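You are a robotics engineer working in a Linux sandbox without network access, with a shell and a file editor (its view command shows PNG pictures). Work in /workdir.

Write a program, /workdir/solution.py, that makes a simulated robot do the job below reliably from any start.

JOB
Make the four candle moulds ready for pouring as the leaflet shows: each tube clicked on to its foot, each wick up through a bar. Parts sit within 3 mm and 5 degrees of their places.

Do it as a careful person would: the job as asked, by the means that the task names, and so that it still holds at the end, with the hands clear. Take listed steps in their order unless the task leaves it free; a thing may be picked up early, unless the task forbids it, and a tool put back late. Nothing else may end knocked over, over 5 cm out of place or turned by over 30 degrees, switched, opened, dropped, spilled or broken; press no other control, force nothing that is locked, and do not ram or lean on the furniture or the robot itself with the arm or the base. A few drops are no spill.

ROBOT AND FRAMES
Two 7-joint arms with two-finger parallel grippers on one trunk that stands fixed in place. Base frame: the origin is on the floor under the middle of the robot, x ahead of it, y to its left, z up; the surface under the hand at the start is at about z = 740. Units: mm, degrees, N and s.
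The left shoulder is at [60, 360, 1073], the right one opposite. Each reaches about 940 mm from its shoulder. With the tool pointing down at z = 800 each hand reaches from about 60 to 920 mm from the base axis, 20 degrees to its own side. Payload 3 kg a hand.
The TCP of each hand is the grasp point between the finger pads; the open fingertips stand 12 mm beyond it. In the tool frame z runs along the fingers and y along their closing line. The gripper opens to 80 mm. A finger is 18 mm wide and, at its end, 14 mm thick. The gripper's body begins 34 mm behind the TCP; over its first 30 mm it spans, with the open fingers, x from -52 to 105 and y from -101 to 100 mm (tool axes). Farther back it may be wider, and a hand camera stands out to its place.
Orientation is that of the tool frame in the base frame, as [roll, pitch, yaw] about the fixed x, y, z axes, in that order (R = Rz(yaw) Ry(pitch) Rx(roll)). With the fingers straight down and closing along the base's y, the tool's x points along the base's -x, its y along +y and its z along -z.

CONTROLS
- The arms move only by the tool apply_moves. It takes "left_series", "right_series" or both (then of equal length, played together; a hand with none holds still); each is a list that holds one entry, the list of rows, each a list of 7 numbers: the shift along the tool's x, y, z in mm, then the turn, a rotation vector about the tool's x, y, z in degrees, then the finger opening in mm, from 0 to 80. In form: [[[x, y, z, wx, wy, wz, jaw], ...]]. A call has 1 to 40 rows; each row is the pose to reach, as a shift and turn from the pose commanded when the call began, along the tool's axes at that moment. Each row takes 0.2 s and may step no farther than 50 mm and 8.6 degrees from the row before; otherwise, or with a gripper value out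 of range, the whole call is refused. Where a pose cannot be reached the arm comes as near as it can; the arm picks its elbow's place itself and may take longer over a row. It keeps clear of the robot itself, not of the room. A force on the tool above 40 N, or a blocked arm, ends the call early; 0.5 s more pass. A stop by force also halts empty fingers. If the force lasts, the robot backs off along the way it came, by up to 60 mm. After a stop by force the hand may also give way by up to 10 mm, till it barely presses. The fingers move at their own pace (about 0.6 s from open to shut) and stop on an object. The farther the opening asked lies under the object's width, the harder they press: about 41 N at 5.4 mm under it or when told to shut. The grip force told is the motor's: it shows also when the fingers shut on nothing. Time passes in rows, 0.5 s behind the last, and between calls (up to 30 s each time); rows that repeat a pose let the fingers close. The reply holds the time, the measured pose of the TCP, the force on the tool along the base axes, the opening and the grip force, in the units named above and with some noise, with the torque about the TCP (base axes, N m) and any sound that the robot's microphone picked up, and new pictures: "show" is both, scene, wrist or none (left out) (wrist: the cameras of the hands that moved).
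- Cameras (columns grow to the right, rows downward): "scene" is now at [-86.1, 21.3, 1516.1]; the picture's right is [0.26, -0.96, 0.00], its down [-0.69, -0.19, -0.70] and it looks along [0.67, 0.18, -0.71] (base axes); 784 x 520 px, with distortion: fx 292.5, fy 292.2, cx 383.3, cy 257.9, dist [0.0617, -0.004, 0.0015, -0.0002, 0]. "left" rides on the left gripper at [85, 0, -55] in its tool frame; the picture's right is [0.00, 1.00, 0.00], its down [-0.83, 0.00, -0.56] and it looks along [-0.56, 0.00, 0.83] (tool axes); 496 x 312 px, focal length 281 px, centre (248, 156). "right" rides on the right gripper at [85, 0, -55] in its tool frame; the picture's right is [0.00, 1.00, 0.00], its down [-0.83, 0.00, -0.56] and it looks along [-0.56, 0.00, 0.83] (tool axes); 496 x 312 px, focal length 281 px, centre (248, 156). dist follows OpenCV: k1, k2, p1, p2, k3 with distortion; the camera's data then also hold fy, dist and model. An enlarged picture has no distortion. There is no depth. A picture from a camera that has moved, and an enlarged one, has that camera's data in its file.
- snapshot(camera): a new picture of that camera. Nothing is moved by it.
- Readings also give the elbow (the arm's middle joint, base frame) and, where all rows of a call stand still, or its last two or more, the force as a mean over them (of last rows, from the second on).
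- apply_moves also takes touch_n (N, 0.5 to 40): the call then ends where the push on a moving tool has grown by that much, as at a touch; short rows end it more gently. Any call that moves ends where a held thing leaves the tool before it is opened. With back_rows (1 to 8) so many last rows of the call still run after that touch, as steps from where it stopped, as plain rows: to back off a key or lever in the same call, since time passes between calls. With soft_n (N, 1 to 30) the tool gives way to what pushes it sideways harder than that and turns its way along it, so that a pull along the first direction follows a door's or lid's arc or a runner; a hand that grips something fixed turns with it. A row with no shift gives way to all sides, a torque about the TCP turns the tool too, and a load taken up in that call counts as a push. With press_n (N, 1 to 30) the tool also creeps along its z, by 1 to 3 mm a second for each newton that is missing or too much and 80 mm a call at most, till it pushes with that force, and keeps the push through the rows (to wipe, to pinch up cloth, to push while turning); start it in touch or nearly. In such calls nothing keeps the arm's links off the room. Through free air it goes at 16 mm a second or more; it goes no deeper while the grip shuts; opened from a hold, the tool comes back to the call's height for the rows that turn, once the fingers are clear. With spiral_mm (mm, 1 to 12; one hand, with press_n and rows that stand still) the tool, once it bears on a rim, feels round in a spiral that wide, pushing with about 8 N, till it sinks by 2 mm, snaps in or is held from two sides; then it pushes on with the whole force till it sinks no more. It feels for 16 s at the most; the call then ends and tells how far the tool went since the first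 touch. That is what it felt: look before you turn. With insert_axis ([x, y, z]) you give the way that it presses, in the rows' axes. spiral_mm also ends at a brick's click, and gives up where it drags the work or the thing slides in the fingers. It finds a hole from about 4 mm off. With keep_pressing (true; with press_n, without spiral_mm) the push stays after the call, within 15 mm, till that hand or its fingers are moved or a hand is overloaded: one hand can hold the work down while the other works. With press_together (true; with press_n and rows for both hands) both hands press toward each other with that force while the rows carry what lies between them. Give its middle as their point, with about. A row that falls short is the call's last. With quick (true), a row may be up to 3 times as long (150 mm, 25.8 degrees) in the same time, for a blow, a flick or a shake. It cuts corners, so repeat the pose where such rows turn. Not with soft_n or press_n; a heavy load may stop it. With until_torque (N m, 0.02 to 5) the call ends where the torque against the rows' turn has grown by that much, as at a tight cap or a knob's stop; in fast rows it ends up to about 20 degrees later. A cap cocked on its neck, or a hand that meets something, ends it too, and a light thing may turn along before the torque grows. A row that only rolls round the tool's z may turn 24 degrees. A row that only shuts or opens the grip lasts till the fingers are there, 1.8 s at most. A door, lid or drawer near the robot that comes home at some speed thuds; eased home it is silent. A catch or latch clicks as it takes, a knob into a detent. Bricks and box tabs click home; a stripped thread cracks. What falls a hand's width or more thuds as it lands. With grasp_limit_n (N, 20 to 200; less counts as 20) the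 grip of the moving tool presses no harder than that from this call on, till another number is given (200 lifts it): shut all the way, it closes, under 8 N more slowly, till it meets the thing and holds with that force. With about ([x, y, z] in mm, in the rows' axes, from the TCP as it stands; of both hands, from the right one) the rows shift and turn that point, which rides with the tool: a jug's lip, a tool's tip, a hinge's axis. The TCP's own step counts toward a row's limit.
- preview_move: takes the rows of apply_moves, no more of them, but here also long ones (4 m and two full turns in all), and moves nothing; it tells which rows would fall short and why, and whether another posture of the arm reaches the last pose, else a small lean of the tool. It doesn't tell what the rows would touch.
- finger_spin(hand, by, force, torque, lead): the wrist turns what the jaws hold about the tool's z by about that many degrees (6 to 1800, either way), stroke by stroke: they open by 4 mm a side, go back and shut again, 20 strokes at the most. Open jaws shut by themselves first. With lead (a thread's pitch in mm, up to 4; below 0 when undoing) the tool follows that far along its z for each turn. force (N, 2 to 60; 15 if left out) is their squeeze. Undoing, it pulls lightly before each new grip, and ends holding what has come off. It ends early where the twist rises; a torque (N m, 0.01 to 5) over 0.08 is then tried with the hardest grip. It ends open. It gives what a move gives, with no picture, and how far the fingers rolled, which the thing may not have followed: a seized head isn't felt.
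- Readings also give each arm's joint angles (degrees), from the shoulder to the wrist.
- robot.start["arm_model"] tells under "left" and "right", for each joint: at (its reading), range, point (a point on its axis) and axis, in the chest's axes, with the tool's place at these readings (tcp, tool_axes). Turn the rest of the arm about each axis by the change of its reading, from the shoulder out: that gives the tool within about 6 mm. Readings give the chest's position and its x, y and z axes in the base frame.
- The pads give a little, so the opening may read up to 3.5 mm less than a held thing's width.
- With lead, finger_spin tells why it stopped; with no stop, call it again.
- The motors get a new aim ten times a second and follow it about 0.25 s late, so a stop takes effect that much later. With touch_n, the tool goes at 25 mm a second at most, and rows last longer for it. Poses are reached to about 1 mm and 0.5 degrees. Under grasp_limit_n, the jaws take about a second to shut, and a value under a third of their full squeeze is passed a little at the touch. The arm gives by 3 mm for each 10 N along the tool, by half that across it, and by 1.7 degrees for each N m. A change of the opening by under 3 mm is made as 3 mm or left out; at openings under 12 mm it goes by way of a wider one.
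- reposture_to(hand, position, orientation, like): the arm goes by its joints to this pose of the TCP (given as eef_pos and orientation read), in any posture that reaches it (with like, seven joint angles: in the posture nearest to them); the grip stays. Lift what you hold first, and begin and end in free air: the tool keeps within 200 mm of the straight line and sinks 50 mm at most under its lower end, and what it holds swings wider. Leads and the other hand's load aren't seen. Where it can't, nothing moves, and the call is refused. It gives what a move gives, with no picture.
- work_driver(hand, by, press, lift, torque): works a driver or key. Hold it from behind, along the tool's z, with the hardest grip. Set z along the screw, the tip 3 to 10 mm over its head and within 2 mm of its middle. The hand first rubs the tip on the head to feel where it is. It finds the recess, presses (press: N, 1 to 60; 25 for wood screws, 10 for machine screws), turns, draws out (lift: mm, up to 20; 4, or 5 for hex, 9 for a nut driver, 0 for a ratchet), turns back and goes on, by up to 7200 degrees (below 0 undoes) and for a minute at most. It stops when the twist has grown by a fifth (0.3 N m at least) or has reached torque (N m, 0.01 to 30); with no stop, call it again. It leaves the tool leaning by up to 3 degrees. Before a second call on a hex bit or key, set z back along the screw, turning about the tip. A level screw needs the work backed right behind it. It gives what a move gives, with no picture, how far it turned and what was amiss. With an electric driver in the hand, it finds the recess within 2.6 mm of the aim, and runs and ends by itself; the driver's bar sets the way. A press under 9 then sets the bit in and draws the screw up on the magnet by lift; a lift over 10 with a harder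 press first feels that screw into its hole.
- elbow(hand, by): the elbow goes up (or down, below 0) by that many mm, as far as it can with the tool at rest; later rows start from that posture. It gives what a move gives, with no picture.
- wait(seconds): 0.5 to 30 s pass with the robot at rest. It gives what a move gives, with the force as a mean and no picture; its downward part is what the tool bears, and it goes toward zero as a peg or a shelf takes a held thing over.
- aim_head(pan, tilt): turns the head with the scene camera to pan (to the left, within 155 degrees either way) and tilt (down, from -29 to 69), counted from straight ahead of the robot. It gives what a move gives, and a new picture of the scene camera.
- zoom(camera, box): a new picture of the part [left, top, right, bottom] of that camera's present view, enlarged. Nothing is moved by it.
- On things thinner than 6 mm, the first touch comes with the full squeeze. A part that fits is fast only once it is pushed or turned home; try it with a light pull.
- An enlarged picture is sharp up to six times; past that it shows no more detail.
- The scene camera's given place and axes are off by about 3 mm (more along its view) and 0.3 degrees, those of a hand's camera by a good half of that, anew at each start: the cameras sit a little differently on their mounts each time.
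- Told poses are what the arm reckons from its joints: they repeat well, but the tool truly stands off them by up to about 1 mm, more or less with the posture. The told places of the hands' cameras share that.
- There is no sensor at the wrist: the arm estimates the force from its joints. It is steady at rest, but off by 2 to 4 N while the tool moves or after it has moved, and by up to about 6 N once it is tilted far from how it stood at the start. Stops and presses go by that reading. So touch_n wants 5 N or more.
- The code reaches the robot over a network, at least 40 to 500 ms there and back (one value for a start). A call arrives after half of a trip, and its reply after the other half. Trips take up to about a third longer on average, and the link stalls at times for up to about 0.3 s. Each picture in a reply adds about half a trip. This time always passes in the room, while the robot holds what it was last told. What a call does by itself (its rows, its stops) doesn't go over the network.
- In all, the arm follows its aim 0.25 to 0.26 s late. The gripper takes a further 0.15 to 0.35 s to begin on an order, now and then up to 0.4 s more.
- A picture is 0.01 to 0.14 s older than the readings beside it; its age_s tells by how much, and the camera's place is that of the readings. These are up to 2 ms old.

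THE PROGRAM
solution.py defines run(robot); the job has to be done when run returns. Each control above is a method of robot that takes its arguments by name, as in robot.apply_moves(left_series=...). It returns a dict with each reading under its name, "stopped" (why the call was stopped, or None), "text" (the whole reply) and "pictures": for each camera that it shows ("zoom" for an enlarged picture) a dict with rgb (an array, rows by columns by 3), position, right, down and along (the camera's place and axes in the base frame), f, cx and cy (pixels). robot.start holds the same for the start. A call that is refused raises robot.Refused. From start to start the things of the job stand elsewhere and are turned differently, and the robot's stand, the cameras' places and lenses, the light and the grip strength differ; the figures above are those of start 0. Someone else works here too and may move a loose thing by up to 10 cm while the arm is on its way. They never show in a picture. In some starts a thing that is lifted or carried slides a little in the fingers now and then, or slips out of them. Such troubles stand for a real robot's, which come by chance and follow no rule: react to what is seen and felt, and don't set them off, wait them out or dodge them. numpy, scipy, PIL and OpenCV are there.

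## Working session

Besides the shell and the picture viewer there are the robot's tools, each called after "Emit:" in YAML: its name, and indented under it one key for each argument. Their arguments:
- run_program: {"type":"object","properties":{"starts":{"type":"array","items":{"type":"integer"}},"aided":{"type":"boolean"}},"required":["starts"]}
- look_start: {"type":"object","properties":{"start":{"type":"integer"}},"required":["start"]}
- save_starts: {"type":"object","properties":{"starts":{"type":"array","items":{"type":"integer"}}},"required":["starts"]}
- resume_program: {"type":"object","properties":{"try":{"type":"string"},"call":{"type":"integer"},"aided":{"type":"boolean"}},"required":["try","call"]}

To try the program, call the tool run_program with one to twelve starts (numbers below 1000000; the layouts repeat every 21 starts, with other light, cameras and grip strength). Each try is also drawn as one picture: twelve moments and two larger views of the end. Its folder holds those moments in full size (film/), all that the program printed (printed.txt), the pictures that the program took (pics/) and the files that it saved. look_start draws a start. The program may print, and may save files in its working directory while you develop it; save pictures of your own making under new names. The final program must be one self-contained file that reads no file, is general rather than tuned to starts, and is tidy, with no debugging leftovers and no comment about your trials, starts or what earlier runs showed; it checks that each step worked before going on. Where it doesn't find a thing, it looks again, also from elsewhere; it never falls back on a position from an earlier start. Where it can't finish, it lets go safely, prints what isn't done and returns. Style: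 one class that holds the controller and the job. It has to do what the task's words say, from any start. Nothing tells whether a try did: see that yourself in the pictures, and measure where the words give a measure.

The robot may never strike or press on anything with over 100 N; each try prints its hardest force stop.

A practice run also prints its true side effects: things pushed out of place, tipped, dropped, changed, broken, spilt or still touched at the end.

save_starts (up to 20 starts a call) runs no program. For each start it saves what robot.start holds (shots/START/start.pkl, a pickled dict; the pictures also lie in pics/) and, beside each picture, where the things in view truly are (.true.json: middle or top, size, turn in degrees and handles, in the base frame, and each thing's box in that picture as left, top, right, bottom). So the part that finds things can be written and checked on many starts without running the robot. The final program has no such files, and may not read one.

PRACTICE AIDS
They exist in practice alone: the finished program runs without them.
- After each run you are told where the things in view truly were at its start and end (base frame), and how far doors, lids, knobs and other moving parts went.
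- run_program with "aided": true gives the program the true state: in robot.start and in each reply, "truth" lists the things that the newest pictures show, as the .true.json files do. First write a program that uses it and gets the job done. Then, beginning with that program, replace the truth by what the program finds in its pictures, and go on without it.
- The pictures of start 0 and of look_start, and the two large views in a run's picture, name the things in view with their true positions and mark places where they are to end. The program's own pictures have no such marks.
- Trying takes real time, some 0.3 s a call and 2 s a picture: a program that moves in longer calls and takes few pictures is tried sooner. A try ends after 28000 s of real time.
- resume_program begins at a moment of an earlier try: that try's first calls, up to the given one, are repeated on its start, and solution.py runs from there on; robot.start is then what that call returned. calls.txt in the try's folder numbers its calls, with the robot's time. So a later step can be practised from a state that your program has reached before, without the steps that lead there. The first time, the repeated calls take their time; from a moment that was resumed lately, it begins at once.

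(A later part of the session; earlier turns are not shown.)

View /workdir/runs/037_start212/film.png

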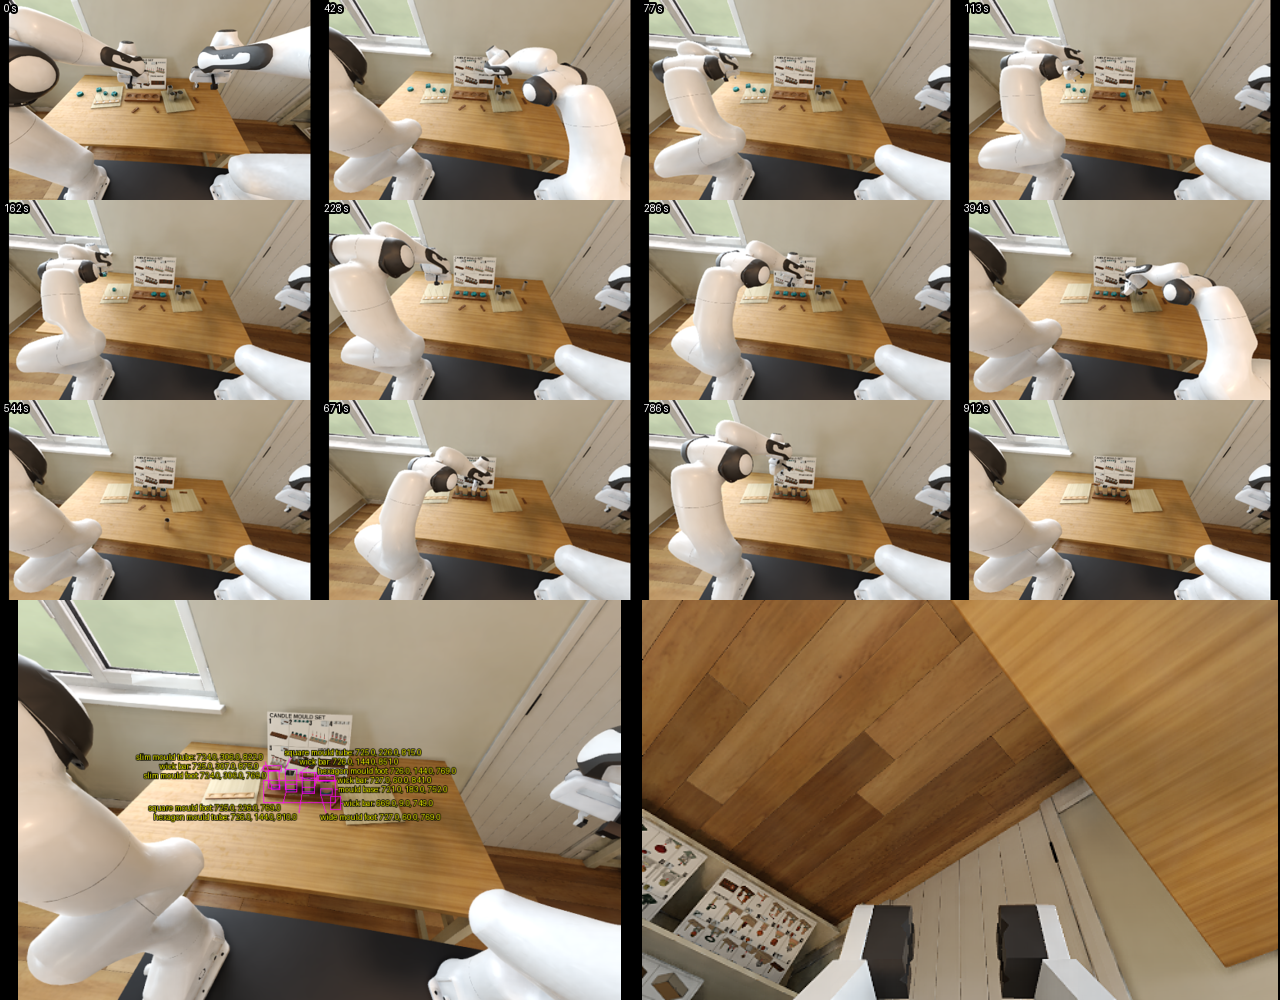

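```bash
cd /workdir && cp solution.py final_v2.py && rm -rf /tmp/src_bak3 && cp -r src /tmp/src_bak3 && ls runs/037_start212 && ls runs/037_start212/pics | wc -l && cat runs/037_start212/printed.txt && ls tools
```

```text
calls.txt
film
film.png
pics
printed.txt
solution.py
338
bar of the square mould: it slipped out of the fingers
bar of the square mould: it is not where it was seen
bar of the square mould: it is not where it was seen
bar of the square mould: it is not where it was seen
bar of the square mould: it is not where it was seen
bar of the square mould: it is not where it was seen
bar of the square mould: it is not where it was seen
bar of the square mould: it is not where it was seen
bar of the slim mould: it is not where it was seen
Not done: bar of the square mould
acc.py
acc2.py
bardim.py
bardim2.py
bargrips.py
base_explore.py
build.sh
cal.py
dbg.py
dims.py
dims2.py
dims3.py
dims4.py
dims5.py
drops.py
edit.py
grpacc.py
heads.py
heads2.py
hov.py
inh.py
lg
lib0.py
mk
mock.py
mont.py
mos.py
plantest.py
rack.py
replay.py
restock.py
sec
sm
surv.py
surv2.py
t1.py
t2.py
top.py
topple.py
truth.py
why.py
```

```bash
cd /workdir && tail -150 runs/037_start212/calls.txt | cut -c1-110 | awk 'NR%1==0' | head -150; ls runs/037_start212/pics | tail -70 | tr '\n' ' '
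```

```text
474 719.1 s reposture_to
475 720.2 s apply_moves
476 720.3 s zoom
477 720.3 s zoom
478 720.4 s zoom
479 720.5 s zoom
480 723.6 s reposture_to
481 724.8 s apply_moves
482 724.8 s zoom
483 727.8 s reposture_to
484 729.0 s apply_moves
485 729.0 s zoom
486 732.0 s reposture_to
487 733.1 s apply_moves
488 733.2 s zoom
489 733.2 s zoom
490 733.3 s zoom
491 733.4 s zoom
492 736.2 s reposture_to
493 737.4 s apply_moves
494 737.4 s zoom
495 741.0 s reposture_to
496 742.2 s apply_moves
497 742.2 s zoom
498 746.7 s reposture_to
499 747.8 s apply_moves
500 747.9 s zoom
501 748.0 s zoom
502 748.1 s zoom
503 748.1 s zoom
504 751.3 s reposture_to
505 752.4 s apply_moves
506 752.5 s zoom
507 756.4 s reposture_to
508 757.5 s apply_moves
509 757.6 s zoom
510 761.9 s reposture_to
511 763.0 s apply_moves
512 763.1 s zoom
513 763.2 s zoom
514 763.2 s zoom
515 763.3 s zoom
516 766.4 s reposture_to
517 767.6 s apply_moves
518 767.6 s zoom
519 771.2 s reposture_to
520 772.4 s apply_moves
521 772.4 s zoom
522 776.7 s reposture_to
523 777.9 s apply_moves
524 777.9 s zoom
525 778.0 s zoom
526 778.1 s zoom
527 778.2 s zoom
528 781.3 s reposture_to
529 782.5 s apply_moves
530 782.5 s zoom
531 786.2 s reposture_to
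532 787.3 s apply_moves
533 787.4 s zoom
534 791.7 s reposture_to
535 792.8 s apply_moves
536 792.9 s zoom
537 793.0 s zoom
538 793.0 s zoom
539 793.1 s zoom
540 796.2 s reposture_to
541 797.4 s apply_moves
542 797.5 s zoom
543 800.0 s apply_moves
544 800.1 s zoom
545 803.2 s apply_moves
546 803.3 s zoom
547 803.4 s zoom
548 803.5 s zoom
549 803.5 s zoom
550 806.4 s reposture_to
551 807.5 s apply_moves
552 807.6 s zoom
553 810.1 s apply_moves
554 810.2 s zoom
555 813.3 s apply_moves
556 813.4 s zoom
557 813.4 s zoom
558 813.5 s zoom
559 813.6 s zoom
560 816.5 s reposture_to
561 817.6 s apply_moves
562 817.7 s zoom
563 820.1 s reposture_to
564 821.3 s apply_moves
565 821.3 s zoom
566 821.4 s zoom
567 821.5 s zoom
568 821.7 s zoom
569 826.0 s reposture_to
570 827.2 s apply_moves
571 827.2 s zoom
572 827.3 s zoom
573 827.4 s zoom
574 827.5 s zoom
575 834.5 s reposture_to
576 835.6 s apply_moves
577 838.8 s reposture_to
578 840.4 s apply_moves
579 840.4 s zoom
580 844.6 s apply_moves
581 844.7 s zoom
582 845.7 s apply_moves
583 848.8 s apply_moves
584 850.2 s apply_moves
585 851.3 s apply_moves
586 853.3 s apply_moves
587 855.9 s reposture_to
588 858.6 s apply_moves
589 858.7 s zoom
590 859.7 s apply_moves
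591 861.8 s apply_moves
592 863.0 s apply_moves
593 864.8 s apply_moves
594 867.2 s apply_moves
595 870.2 s reposture_to
596 871.4 s apply_moves
597 874.6 s reposture_to
598 876.7 s apply_moves
599 876.8 s zoom
600 879.1 s apply_moves
601 879.2 s zoom
602 880.2 s apply_moves
603 883.1 s apply_moves
604 884.3 s apply_moves
605 885.4 s apply_moves
606 887.4 s apply_moves
607 890.1 s reposture_to
608 892.2 s apply_moves
609 892.3 s zoom
610 893.4 s apply_moves
611 894.4 s apply_moves
612 895.4 s apply_moves
613 895.5 s zoom
614 896.6 s apply_moves
615 897.5 s apply_moves
616 898.5 s apply_moves
617 899.4 s apply_moves
618 904.1 s apply_moves
619 905.5 s apply_moves
620 907.2 s apply_moves
621 907.3 s zoom
622 910.5 s reposture_to
623 911.6 s apply_moves
583_zoom.json 583_zoom.png 587_zoom.json 587_zoom.png 590_zoom.json 590_zoom.png 591_zoom.json 591_zoom.png 592_zoom.json 592_zoom.png 593_zoom.json 593_zoom.png 596_zoom.json 596_zoom.png 598_zoom.json 598_zoom.png 600_zoom.json 600_zoom.png 601_zoom.json 601_zoom.png 602_zoom.json 602_zoom.png 603_zoom.json 603_zoom.png 606_zoom.json 606_zoom.png 608_zoom.json 608_zoom.png 610_zoom.json 610_zoom.png 611_zoom.json 611_zoom.png 612_zoom.json 612_zoom.png 613_zoom.json 613_zoom.png 616_zoom.json 616_zoom.png 619_zoom.json 619_zoom.png 620_zoom.json 620_zoom.png 621_zoom.json 621_zoom.png 622_zoom.json 622_zoom.png 625_zoom.json 625_zoom.png 626_zoom.json 626_zoom.png 627_zoom.json 627_zoom.png 628_zoom.json 628_zoom.png 634_zoom.json 634_zoom.png 636_zoom.json 636_zoom.png 644_zoom.json 644_zoom.png 654_zoom.json 654_zoom.png 657_zoom.json 657_zoom.png 665_zoom.json 665_zoom.png 669_zoom.json 669_zoom.png 677_zoom.json 677_zoom.png 
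```

```bash
cd /workdir && wc -l src/*.py && grep -n "    def " src/e_job.py src/c_vision.py | cut -c1-130
```

```text
   134 src/a_head.py
   179 src/b_parts.py
   474 src/c_vision.py
   197 src/d_plan.py
   859 src/e_job.py
   109 src/z_dev.py
  1952 total
src/e_job.py:20:    def __init__(self, robot):
src/e_job.py:36:    def tool(self, arm):
src/e_job.py:42:    def gap(self, arm):
src/e_job.py:45:    def take_in(self, arm, reply):
src/e_job.py:56:    def play(self, arm, poses, origin=None, **options):
src/e_job.py:71:    def line(self, arm, *stations, step=25.0, **options):
src/e_job.py:75:    def go(self, arm, *stations, step=25.0):
src/e_job.py:82:    def travel(self, arm, goal):
src/e_job.py:100:    def reposture(self, arm, joints):
src/e_job.py:115:    def check_arrival(self, arm, goal):
src/e_job.py:120:    def park(self, arms):
src/e_job.py:125:    def set_fingers(self, arm, opening):
src/e_job.py:129:    def known(self, *but):
src/e_job.py:133:    def loose(self, shape=None):
src/e_job.py:138:    def bare_wicks(self):
src/e_job.py:143:    def room(self, *but):
src/e_job.py:157:    def enlarged(self, camera, box):
src/e_job.py:160:    def calibrate(self, arm):
src/e_job.py:177:    def fingers(self, arm):
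src/e_job.py:181:    def close_up(self, arm, points, margin):
src/e_job.py:192:    def focus(self, view, thing):
src/e_job.py:198:    def mosaic(self, camera, low, high, size, columns):
src/e_job.py:208:    def head_view(self, pan=8):
src/e_job.py:218:    def hover_over(self, place):
src/e_job.py:229:    def beside_base(self, along=0):
src/e_job.py:239:    def view_from_above(self, place):
src/e_job.py:244:    def floor(self, places):
src/e_job.py:253:    def is_fast(self, thing):
src/e_job.py:260:    def verify(self, thing, view):
src/e_job.py:276:    def follow_base(self, view, reach=4, doubt=(1, 1, 0.3, 0.01, 0.01, 0.1)):
src/e_job.py:290:    def take_stock(self, view, things=None):
src/e_job.py:312:    def look_into(self, seat):
src/e_job.py:328:    def check_wicks(self):
src/e_job.py:334:    def is_free(self, shape, pose):
src/e_job.py:350:    def note(self, thing, pose):
src/e_job.py:359:    def forget(self, thing):
src/e_job.py:365:    def first_survey(self):
src/e_job.py:392:    def all_found(self):
src/e_job.py:395:    def search(self, found):
src/e_job.py:408:    def stops(self, thing, *stances):
src/e_job.py:427:    def plan(self, thing, seat, ignored=()):
src/e_job.py:432:        def holds(pose, picking=True):
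src/e_job.py:435:        def best(first, second):
src/e_job.py:458:    def plan_drag(self, thing, room):
src/e_job.py:473:    def drag_paths(self, thing, room):
src/e_job.py:488:    def picking_cost(self, shape, pose, room):
src/e_job.py:493:    def obstacle(self, thing, seat):
src/e_job.py:508:    def shut_in(self):
src/e_job.py:525:    def floors(self, thing):
src/e_job.py:537:    def approach(self, thing, seat):
src/e_job.py:578:    def take_hold(self, arm, thing, hold, tool):
src/e_job.py:596:    def drag(self, thing, move):
src/e_job.py:609:    def release(self, arm):
src/e_job.py:616:    def sight(self, arm, points):
src/e_job.py:628:    def lower(self, arm, goal, force):
src/e_job.py:637:    def line_up(self, arm, seat, local):
src/e_job.py:639:        def tool_at(height):
src/e_job.py:663:    def wick_support(self, seat, view):
src/e_job.py:669:    def put_in(self, arm, seat, goal):
src/e_job.py:695:    def accept(self, thing, seat, local, distance, twist):
src/e_job.py:702:    def inspect(self, arm, thing, seat, local):
src/e_job.py:717:    def set_down(self, arm, goal):
src/e_job.py:729:    def put_away(self, arm):
src/e_job.py:743:    def part_in(self, seat):
src/e_job.py:746:    def open_seats(self):
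src/e_job.py:751:    def bring(self, thing, seat):
src/e_job.py:770:    def blocks(self, thing, seat):
src/e_job.py:777:    def fill(self, seat):
src/e_job.py:794:    def recover(self, seat):
src/e_job.py:818:    def look_over(self):
src/e_job.py:825:    def finish(self):
src/e_job.py:836:    def attempt(self, name, step, *arguments):
src/e_job.py:845:    def run(self):
src/c_vision.py:342:    def merit(score, pose):
```

```bash
cd /workdir && sed -n 1,35p src/e_job.py && sed -n 178,407p src/e_job.py
```

```text
# ---------------------------------------------------------------------------- the job

PARKED = {"left": shift(250, 780, 1050) @ turn(Z * 60) @ DOWN,
          "right": shift(380, -600, 1050) @ turn(Z * -40) @ DOWN}
SEEN = 0.42      # the least support for a thing to count as seen
SURE = 0.5       # the same for large things, and for parts that lie in an unusual way
GLIMPSED = 0.33  # the same for a lying wick, which its colour gives away
DEPTH = 440      # how far in front of the base parts are looked for
SPREAD = 670     # how far to the sides of the base parts are looked for
EASY = 4.5       # a move that costs less isn't worth splitting in two
TOUCH = 7        # the force at which a part counts as set down
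PUSHES = 26, 34  # forces tried in turn to click a tube home
MAX_TRIES = 8    # for each seat


class MouldAssembler:
    """Controls the robot and does the job. A step that goes wrong raises RuntimeError."""

    def __init__(self, robot):
        self.robot, self.state = robot, dict(robot.start)
        self.arms = [make_arm(robot.start, name) for name in ("left", "right")]
        self.table, self.head_offset = 740.0, np.zeros(3)
        self.seats = make_seats()
        shapes = [BASE, LEAFLET, BOARD, BOARD, RACK] + sorted(
            (seat.shape for seat in self.seats), key=lambda shape: shape.kind != "tube")
        self.things = [Record(shape=shape, pose=None, seat=None, tries=0) for shape in shapes]
        self.base, self.leaflet, self.parts = *self.things[:2], self.things[5:]
        self.mistaken = []  # shapes and places that a closer look did not bear out
        self.shunned = []   # tool poses at which a step went wrong
        self.move = None    # the move that was begun last
        self.clicked = False  # whether a click was heard since the last grip

    # ------------------------------------------------------------------------ moving

        return [(FINGER, self.tool(arm) @ shift(0, side * (self.gap(arm) / 2 + 7.5), -10))
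                for side in (1, -1)]

    def close_up(self, arm, points, margin):
        """An enlarged picture of the hand's camera that takes in the points."""
        local = carry(inv(self.tool(arm)), points)
        border = margin * pixels_per_mm(arm.eye, local.mean(0))
        pixels, size = project(arm.eye, local), arm.eye.size
        low, high = np.clip([pixels.min(0) - border, pixels.max(0) + border], 0, size)
        span = size * max(*(high - low) / size, 1 / 5)
        corner = np.clip((low + high - span) / 2, 0, size - span)
        picture = self.enlarged(arm.name, [*corner, *corner + span])
        return make_view(picture, arm.lens, self.fingers(arm))

    def focus(self, view, thing):
        """Lets all other things hide this one in the view."""
        view.covers = view.fingers + [(other.shape, other.pose) for other in self.known(thing)
                                      if other.shape.kind != "board"]
        return view

    def mosaic(self, camera, low, high, size, columns):
        """Enlargements of a part of a camera's picture, joined."""
        span = size * (high[0] - low[0] + 10 * (columns - 1)) / columns / size[0]
        low = np.minimum(low, size - span)
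        rows = int(np.ceil((high[1] - low[1] - 10) / (span[1] - 10)))
        lefts, tops = (np.linspace(low[i], max(high[i] - span[i], low[i]), count)
                       for i, count in enumerate((columns, rows)))
        return stitch([self.enlarged(camera, (*corner, *corner + span))
                       for corner in product(lefts, tops)])

    def head_view(self, pan=8):
        self.park(self.arms)
        whole = make_view(self.robot.aim_head(pan=pan, tilt=45)["pictures"]["scene"])
        area = list(product((310, 1050), (-560, 900), (self.table, self.table + 290)))
        pixels = project(whole, carry(turn(Z * (pan - 8)), area))
        low, high = np.clip([pixels.min(0), pixels.max(0)], 0, whole.size)
        view = make_view(self.mosaic("scene", low, high, whole.size, 3))
        view.camera[:3, 3] += self.head_offset
        return view

    def hover_over(self, place):
        """Holds the nearer hand's camera high over a place, looking down; returns its arm."""
        arm = min(self.arms, key=lambda a: length(place[:2] - a.points[0, :2]))
        away, arm.opening = place[:2] - arm.points[0, :2], 80.0
        eye = shift(*arm.points[0, :2] + unit(away) * np.clip(length(away), 380, 830),
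                    self.table + 320)
        tools = eye @ np.array(spins(ROUND)) @ FLIP @ inv(arm.eye.camera)
        costs = postures(arm, tools)[0] - gaps_along(arm, tools, self.room())
        self.travel(arm, tools[costs.argmin()])
        return arm

    def beside_base(self, along=0):
        """Holds a hand's camera where it sees the row of seats from the side; returns its arm."""
        tools = (self.base.pose @ shift(along * X) @ np.array(spins(2)) @ turn(Z * 90)
                 @ shift(-70, 0, 230) @ DOWN)
        costs = np.array([postures(arm, tools)[0] for arm in self.arms])
        side, index = np.unravel_index(costs.argmin(), costs.shape)
        arm, arm.opening = self.arms[side], 80.0
        self.travel(arm, tools[index])
        return arm

    def view_from_above(self, place):
        arm = self.hover_over(place)
        picture = self.mosaic(arm.name, np.zeros(2), arm.eye.size - (0, 6), arm.eye.size, 2)
        return make_view(picture, arm.lens, self.fingers(arm))

    def floor(self, places):
        """The height of what a thing would lie on, at a place or at rows of places."""
        height = np.zeros(np.shape(places)[:-1])
        for thing in self.known(self.leaflet):
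            if thing.shape.radius > 100 or (thing.shape.kind == "foot" and thing.seat):
                inside = abs(carry(inv(thing.pose), places)) < thing.shape.corners.max(0)
                height = np.maximum(height, thing.shape.floor * inside[..., :2].all(-1))
        return self.table + height

    def is_fast(self, thing):
        """Whether a thing can't have left its place since it was last seen."""
        if not thing.seat:
            return thing.shape.kind in ("board", "leaflet")
        return thing.shape.kind == "tube" or any(
            seat is thing.seat for part in self.things if part.seat for seat in part.seat.below)

    def verify(self, thing, view):
        """Corrects a thing's pose by a view in which it should show, or else forgets it."""
        shape, pose = thing.shape, thing.pose
        if (pose is None or self.is_fast(thing)
                or seen_edges(shape, pose, self.focus(view, thing))[3] < 0.55):
            return
        if thing.seat or not view.fingers:
            there = track(shape, pose, view, 8, (5, 5, 2, 2, 2, 2))[0] > 0.3
        elif thing is self.base:
            there = self.follow_base(view, 110, (10, 10, 0.5, 0.01, 0.01, 3))
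        else:
            score, thing.pose = identify(shape, pose, view, self.floors(thing))
            there = score > SEEN
        if not there:
            self.forget(thing)

    def follow_base(self, view, reach=4, doubt=(1, 1, 0.3, 0.01, 0.01, 0.1)):
        """Corrects the base's pose by what a hand's camera shows of it and of the parts in it."""
        parts = [(part.shape, part.seated) for part in self.known()
                 if part.seat and part.shape.kind in ("foot", "tube")]
        group = Record(kind="group", sides=4, members=[(BASE, np.eye(4))] + parts)
        view.covers = view.fingers + [(thing.shape, thing.pose) for thing in self.known()
                                      if thing.shape.radius < 100
                                      and (thing.shape.kind == "bar" or not thing.seat)]
        upright = shift(Z * (self.table + 12 - self.base.pose[2, 3])) @ self.base.pose
        score, pose = track(group, upright, view, reach, doubt)
        if score > SEEN:
            self.note(self.base, level(BASE, pose))
        return score > SEEN

    def take_stock(self, view, things=None):
        """Finds the things in the view whose place is unknown or has changed."""
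        for thing in [self.base] + self.things[:0:-1]:
            self.verify(thing, view)
        view.covers, things = list(view.fingers), things or self.things
        for thing in self.known():
            account_for(thing.shape, thing.pose, view)
        shapes = {id(thing.shape): thing.shape for thing in things}.values()
        for usual, shape in product((True, False), shapes):
            missing = [thing for thing in things if thing.shape is shape and thing.pose is None]
            rests = shape.rests if usual else shape.odd_rests
            if not (missing and rests) or (shape is RACK and not view.fingers):
                continue
            floor = (lambda place: self.table) if shape.radius > 100 else self.floor
            least = SEEN if usual and shape.radius < 100 else SURE
            if shape.kind == "wick" and not usual:
                least = GLIMPSED
            for score, pose in sweep(shape, rests, view, floor, 6 + 4 * len(missing)):
                if missing and score > least and self.is_free(shape, pose):
                    self.note(missing.pop(0), pose)
                    account_for(shape, pose, view)

    def look_into(self, seat):
        """Seeks a missing part on its own seat, where it may have fallen; tells if it is there."""
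        shape = seat.shape
        missing = [part for part in self.parts if part.shape is shape and part.pose is None]
        if not missing or self.base.pose is None:
            return False
        place = self.base.pose @ seat.pose
        view = self.close_up(self.beside_base(seat.pose[0, 3]), carry(place, shape.corners), 30)
        floors = bottom(shape, place) + np.array([0, min(seat.lead, 8)])
        score, pose = identify(shape, place, self.focus(view, missing[0]), floors)
        if score > SEEN:
            missing[0].pose = pose
            if shape.kind == "tube" and self.clicked:
                self.accept(missing[0], seat, seat.pose, apart(pose, place)[0], 0)
        return score > SEEN

    def check_wicks(self):
        """Forgets the bare wicks that, seen from the side, no longer stand in their feet."""
        for wick in self.bare_wicks():
            arm = self.beside_base(wick.seated[0, 3])
            self.verify(wick, self.close_up(arm, carry(wick.pose, wick.shape.corners), 10))

    def is_free(self, shape, pose):
        """Whether a thing could be at this pose, for all that is known."""
        if self.base.pose is not None:
            ahead, aside, _ = (pose - self.base.pose)[:3, 3]
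            if ahead < -DEPTH or abs(aside) > SPREAD:
                return False
        if shape is RACK and self.floor(pose[:3, 3]) != self.table + BOARD.floor:
            return False
        if sum(other is shape and apart(pose, at)[0] < 25 for other, at in self.mistaken) > 1:
            return False
        others = [thing for thing in self.known()
                  if thing.shape is shape or "board" not in (shape.kind, thing.shape.kind)]
        if is_fallen_wick(shape, pose):  # its tab may still be in the foot
            others = [thing for thing in others if thing.shape.kind != "foot"]
        return not any(overlap((shape, pose), (thing.shape, thing.pose)) for thing in others)

    def note(self, thing, pose):
        """Sets a thing's pose; what sits in the base goes along with it."""
        thing.pose = pose
        if thing.seat:
            thing.seated = inv(self.base.pose) @ pose
        for part in self.things if thing is self.base else ():
            if part.seat:
                part.pose = pose @ part.seated

    def forget(self, thing):
        thing.pose = thing.seat = None
        for part in self.things if thing is self.base else ():
            if part.seat:
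                part.pose = None

    def first_survey(self):
        """Finds the base, measures it and the table from close by, then finds the rest."""
        for arm in self.arms:
            self.calibrate(arm)
        for pan in (8, 40, -25):
            view = self.head_view(pan)
            self.take_stock(view, [self.base, self.leaflet])
            if self.base.pose is not None:
                break
        else:
            raise RuntimeError("the base is not in sight")
        from_afar = self.base.pose[:3, 3]
        above = self.view_from_above(from_afar)
        score, pose = track(BASE, self.base.pose, above, 110, (10, 10, 10, 0.05, 0.05, 3))
        if score > SEEN and length(pose[:3, 3] - from_afar) < 25:
            self.base.pose, self.table = level(BASE, pose), pose[2, 3] - 12
            self.head_offset = pose[:3, 3] - from_afar
        view.camera[:3, 3] += self.head_offset
        view.taken[:], self.leaflet.pose = 0, None
        self.take_stock(view)
        self.take_stock(above)
        if self.base.pose is None:
            raise RuntimeError("the base is not where it was seen")
        for end in carry(self.base.pose, [350 * X, -350 * X]):
            self.take_stock(self.view_from_above(end))
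        self.search(self.all_found)

    def all_found(self):
        return all(thing.pose is not None for thing in self.parts)

    def search(self, found):
        """Looks with the head, then from above with the hands, until `found` is true."""
        if not found():
            self.take_stock(self.head_view())
        for ahead, aside in product((820, 520), (-400, 0, 400)):
            if found():
                return
            middle = 0 if self.base.pose is None else self.base.pose[1, 3]
            self.take_stock(self.view_from_above(np.array([ahead, middle + aside])))
        self.mistaken = []

    # ------------------------------------------------------------------------ choosing moves
```

```bash
cd /workdir && sed -n 408,615p src/e_job.py
```

```text
    def stops(self, thing, *stances):
        """Yields lists of poses to set a thing down in, at a few clear spots on the bare table.

        stances: lists of ways to rest, the preferred first; the last resort is as it is now.
        """
        points = self.room(thing).points[::3, :2]
        spots = [np.array(spot) for spot in product(range(400, 660, 40), range(-400, 440, 40))]
        rated = best_first(
            (min(length(points - spot).min(), 120) - length(spot - (520, 0)) / 8, spot)
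            for spot in spots if length(spot - thing.pose[:2, 3]) > 60)
        taken = []
        for _, spot in rated:
            if all(length(spot - other) > 100 for other in taken):
                taken.append(spot)
        as_it_is = [(shift(-thing.pose[:3, 3]) @ thing.pose, 360)]
        for rests, spot in product([*stances, as_it_is], taken[:3]):
            yield [shift(*spot, self.table - bottom(thing.shape, pose)) @ turn(Z * yaw) @ pose
                   for pose, period in rests for yaw in np.arange(0, period, max(45, period / 4))]

    def plan(self, thing, seat, ignored=()):
        """The next move of a thing: to its seat or else, as without a seat, to a clear spot."""
        shape, room = thing.shape, self.room(thing, *ignored)
        thing.pose = shift(Z * max(self.table - bottom(shape, thing.pose), 0)) @ thing.pose

        def holds(pose, picking=True):
            return [best_holds(arm, shape, shape.grips, pose, room, picking) for arm in self.arms]

        def best(first, second):
            return cheapest(self.arms, shape.grips, first, second)

        here, move = holds(thing.pose), Record(cost=np.inf)
        there = holds(self.base.pose @ seat.pose, False) if seat else here
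        if seat and np.isinf(best(there, there).cost):
            return None
        if np.isinf(best(here, here).cost):
            return self.plan_drag(thing, room)
        if seat:
            move = best(here, there)
            move.seat = seat
        for poses in self.stops(thing, shape.rests, shape.odd_rests[:1]):
            if move.cost < EASY:
                break
            for between in map(holds, poses):
                relay = best(here, between)
                relay.cost += min(best(between, there).cost, 30) + 2.5 if seat else 0
                move = min(move, relay, key=lambda option: option.cost)
            if np.isfinite(move.cost):
                break
        return move if np.isfinite(move.cost) else None

    def plan_drag(self, thing, room):
        """A move that draws a low thing, under one fingertip, to where a grip reaches it."""
        heights = carry(thing.pose, thing.shape.cloud)[:, 2]
        top = shift(*thing.pose[:2, 3], heights.max())
        if np.ptp(heights) > 58 or thing.shape.kind == "wick":
            return None
        for path in self.drag_paths(thing, room):
            swept = Record(**{**vars(room), "points": np.vstack(room.points - path[::3, None])})
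            touches = [best_holds(arm, TOUCHES, TOUCHES.grips, top, swept) for arm in self.arms]
            move = cheapest(self.arms, TOUCHES.grips, touches, touches)
            move.place, move.drag = shift(path[-1]) @ move.pick, True
            if np.isfinite(move.cost) and gaps_along(move.arm, [move.place], room)[0] > 2:
                return move
        return None

    def drag_paths(self, thing, room):
        """Yields clear straight paths, as rows of shifts, to where a thing could be picked up."""
        cloud = carry(thing.pose, thing.shape.cloud)
        others = KDTree(room.points[room.points[:, 2] > self.floor(cloud).max() + 2])
        on_table = self.floor(thing.pose[:3, 3]) == self.table  # a board might slide along
        for reaches in ((30, 60), (120,), (180,), (240,)) if on_table else ((30,),):
            paths = []
            for reach, heading in product(reaches, self.base.pose @ np.array(spins(12))):
                path = np.outer(range(0, reach + 1, 10), heading[:3, 0])
                gaps = [others.query(cloud + way)[0].min() for way in path]
                if min(gaps) > min(gaps[0] / 2, 4):
                    cost = self.picking_cost(thing.shape, shift(path[-1]) @ thing.pose, room)
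                    paths.append((-cost, path))
            yield from (path for merit, path in best_first(paths) if np.isfinite(merit))

    def picking_cost(self, shape, pose, room):
        extras = [hold.cost for hold in shape.grips]
        return min(min(best_holds(arm, shape, shape.grips, pose, room)[0] + extras)
                   for arm in self.arms)

    def obstacle(self, thing, seat):
        """The loose part, or else the bare wick, that is most in the way of moving this one."""
        loose = [other for other in self.loose() if other is not thing]
        wicks = [wick for wick in self.bare_wicks() if all(wick.seat is not s for s in seat.below)]
        for others in (loose, loose + wicks):
            if others and (move := self.plan(thing, seat, others)):
                break
        else:
            raise RuntimeError("no grip reaches it")
        tools = [shift(way) @ tool for tool in (move.pick, move.place)
                 for way in ways_out(tool, tool is move.pick)]
        hand = Record(**{**vars(move.arm), "opening": move.grip.wide})
        return min(others, key=lambda other: gaps_along(
            hand, tools, self.room(*self.known(other))).sum())

    def shut_in(self):
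        """The loose tubes and bars that no hand would reach once the moulds stand beside them."""
        found = []
        for thing in self.loose():
            earlier = self.seats[:[seat.shape is thing.shape for seat in self.seats].index(True)]
            if thing.shape.kind in ("tube", "bar") and apart(thing.pose, self.base.pose)[0] < 300:
                now, later = self.room(*self.loose()), self.room(*self.loose())
                later.points = np.vstack([now.points] + [
                    carry(self.base.pose @ seat.pose, seat.shape.cloud) for seat in earlier])
                before, after = (self.picking_cost(thing.shape, thing.pose, room)
                                 for room in (now, later))
                if after > before + 3:
                    found.append(thing)
        return found

    # ------------------------------------------------------------------------ handling

    def floors(self, thing):
        """The heights that the lowest point of a thing may have."""
        cloud = carry(thing.pose, thing.shape.cloud)
        under, lowest = self.floor(cloud), cloud[:, 2].min()
        if is_fallen_wick(thing.shape, thing.pose):
            return np.array([lowest + max(under - cloud[:, 2])])
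        heights = [self.table, self.table + (RACK if thing.shape.kind == "wick" else BOARD).floor]
        for height in [*np.unique(under), lowest]:
            if height > heights[1] and min(abs(height - heights)) > 4:
                heights.append(height)
        return np.array(heights)

    def approach(self, thing, seat):
        """Looks at a thing from ever closer until two pictures agree; returns the move for it."""
        shape, first = thing.shape, None
        for _ in range(12):
            if thing.pose is None or self.base.pose is None:
                break
            move, expected = self.plan(thing, seat), thing.pose
            if move:
                arm, move.arm.opening = move.arm, move.grip.wide
                if is_fallen_wick(shape, expected) and not first:
                    arm.opening = 60.0  # so that its tab shows between the fingers
                self.move, move.thing = move, thing
                self.travel(arm, move.pick @ shift(0, 0, -45 if first else -95))
            elif not first:
                arm = self.hover_over(expected[:3, 3])
            elif seat:
                first = self.bring(self.obstacle(thing, seat), None)
                continue
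            else:
                raise RuntimeError("no grip reaches a part that is in the way")
            view = self.close_up(arm, carry(expected, shape.corners), 8 if first else 22)
            self.focus(view, thing)
            if first:
                pose = settle(shape, expected, [first, view], self.floors(thing))[1]
                score, pose = fit(shape, pose, [view], (1, 1, 0.02, 0.02, 0.02, 1),
                                  slacks=(0.6, 0.3))
                if score > SEEN:
                    move.goal = move.place @ inv(move.pick) @ expected
                    thing.pose, move.pick = pose, pose @ inv(expected) @ move.pick
                    if max(apart(pose, expected)) < 3:
                        return move
                    continue
            score, thing.pose = identify(shape, expected, view, self.floors(thing))
            first = view if score > SEEN and not first else None
            if score <= SEEN:
                self.forget(thing)
                self.mistaken.append((shape, expected))
                self.take_stock(self.view_from_above(expected[:3, 3]))
        self.forget(thing)
        raise RuntimeError("it is not where it was seen")

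    def take_hold(self, arm, thing, hold, tool):
        """Moves the open fingers round a thing, shuts them and lifts it a little."""
        above = self.tool(arm)
        near = tool @ shift(0, 0, -6)
        self.play(arm, poses_along([above, near], 4) + poses_along([near, tool], 1.5) + [tool],
                  touch_n=12)
        if apart(self.tool(arm), tool)[0] > 3.5:
            self.line(arm, above)
            raise RuntimeError("something is in the way of the fingers")
        self.set_fingers(arm, 0)
        if not hold.least < self.gap(arm) < hold.most:
            self.set_fingers(arm, max(hold.wide, min(self.gap(arm) + 6, 80)))
            self.line(arm, above)
            raise RuntimeError("the fingers did not close on it")
        arm.load, arm.grip, arm.held = thing, hold, inv(self.tool(arm)) @ thing.pose
        arm.held[1, 3], self.clicked = 0, False
        self.go(arm, shift(6 * Z) @ self.tool(arm), step=3)

    def drag(self, thing, move):
        """Sets a fingertip on the thing and draws it along the table."""
        arm, way = move.arm, (move.place - move.pick)[:3, 3] * (1, 1, 0)
        self.go(arm, shift(6 * Z) @ move.pick, step=8)
        self.line(arm, shift(-14 * Z) @ move.pick, step=1.5, touch_n=TOUCH)
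        start = self.tool(arm)
        if apart(start, move.pick)[0] > 12:
            raise RuntimeError("the fingertip does not meet it")
        self.line(arm, shift(way) @ start, step=3, press_n=TOUCH,
                  insert_axis=(-start[2, :3]).tolist())
        thing.pose = shift((self.tool(arm) - start)[:3, 3] * (1, 1, 0)) @ thing.pose
        self.go(arm, shift(40 * Z) @ self.tool(arm), step=10)

    def release(self, arm):
        """Opens the fingers a little and lifts them off the thing."""
        thing, arm.load = arm.load, None
        thing.pose = self.tool(arm) @ arm.held
        self.set_fingers(arm, arm.grip.ajar)
        self.go(arm, shift(60 * Z) @ self.tool(arm), step=12)
```

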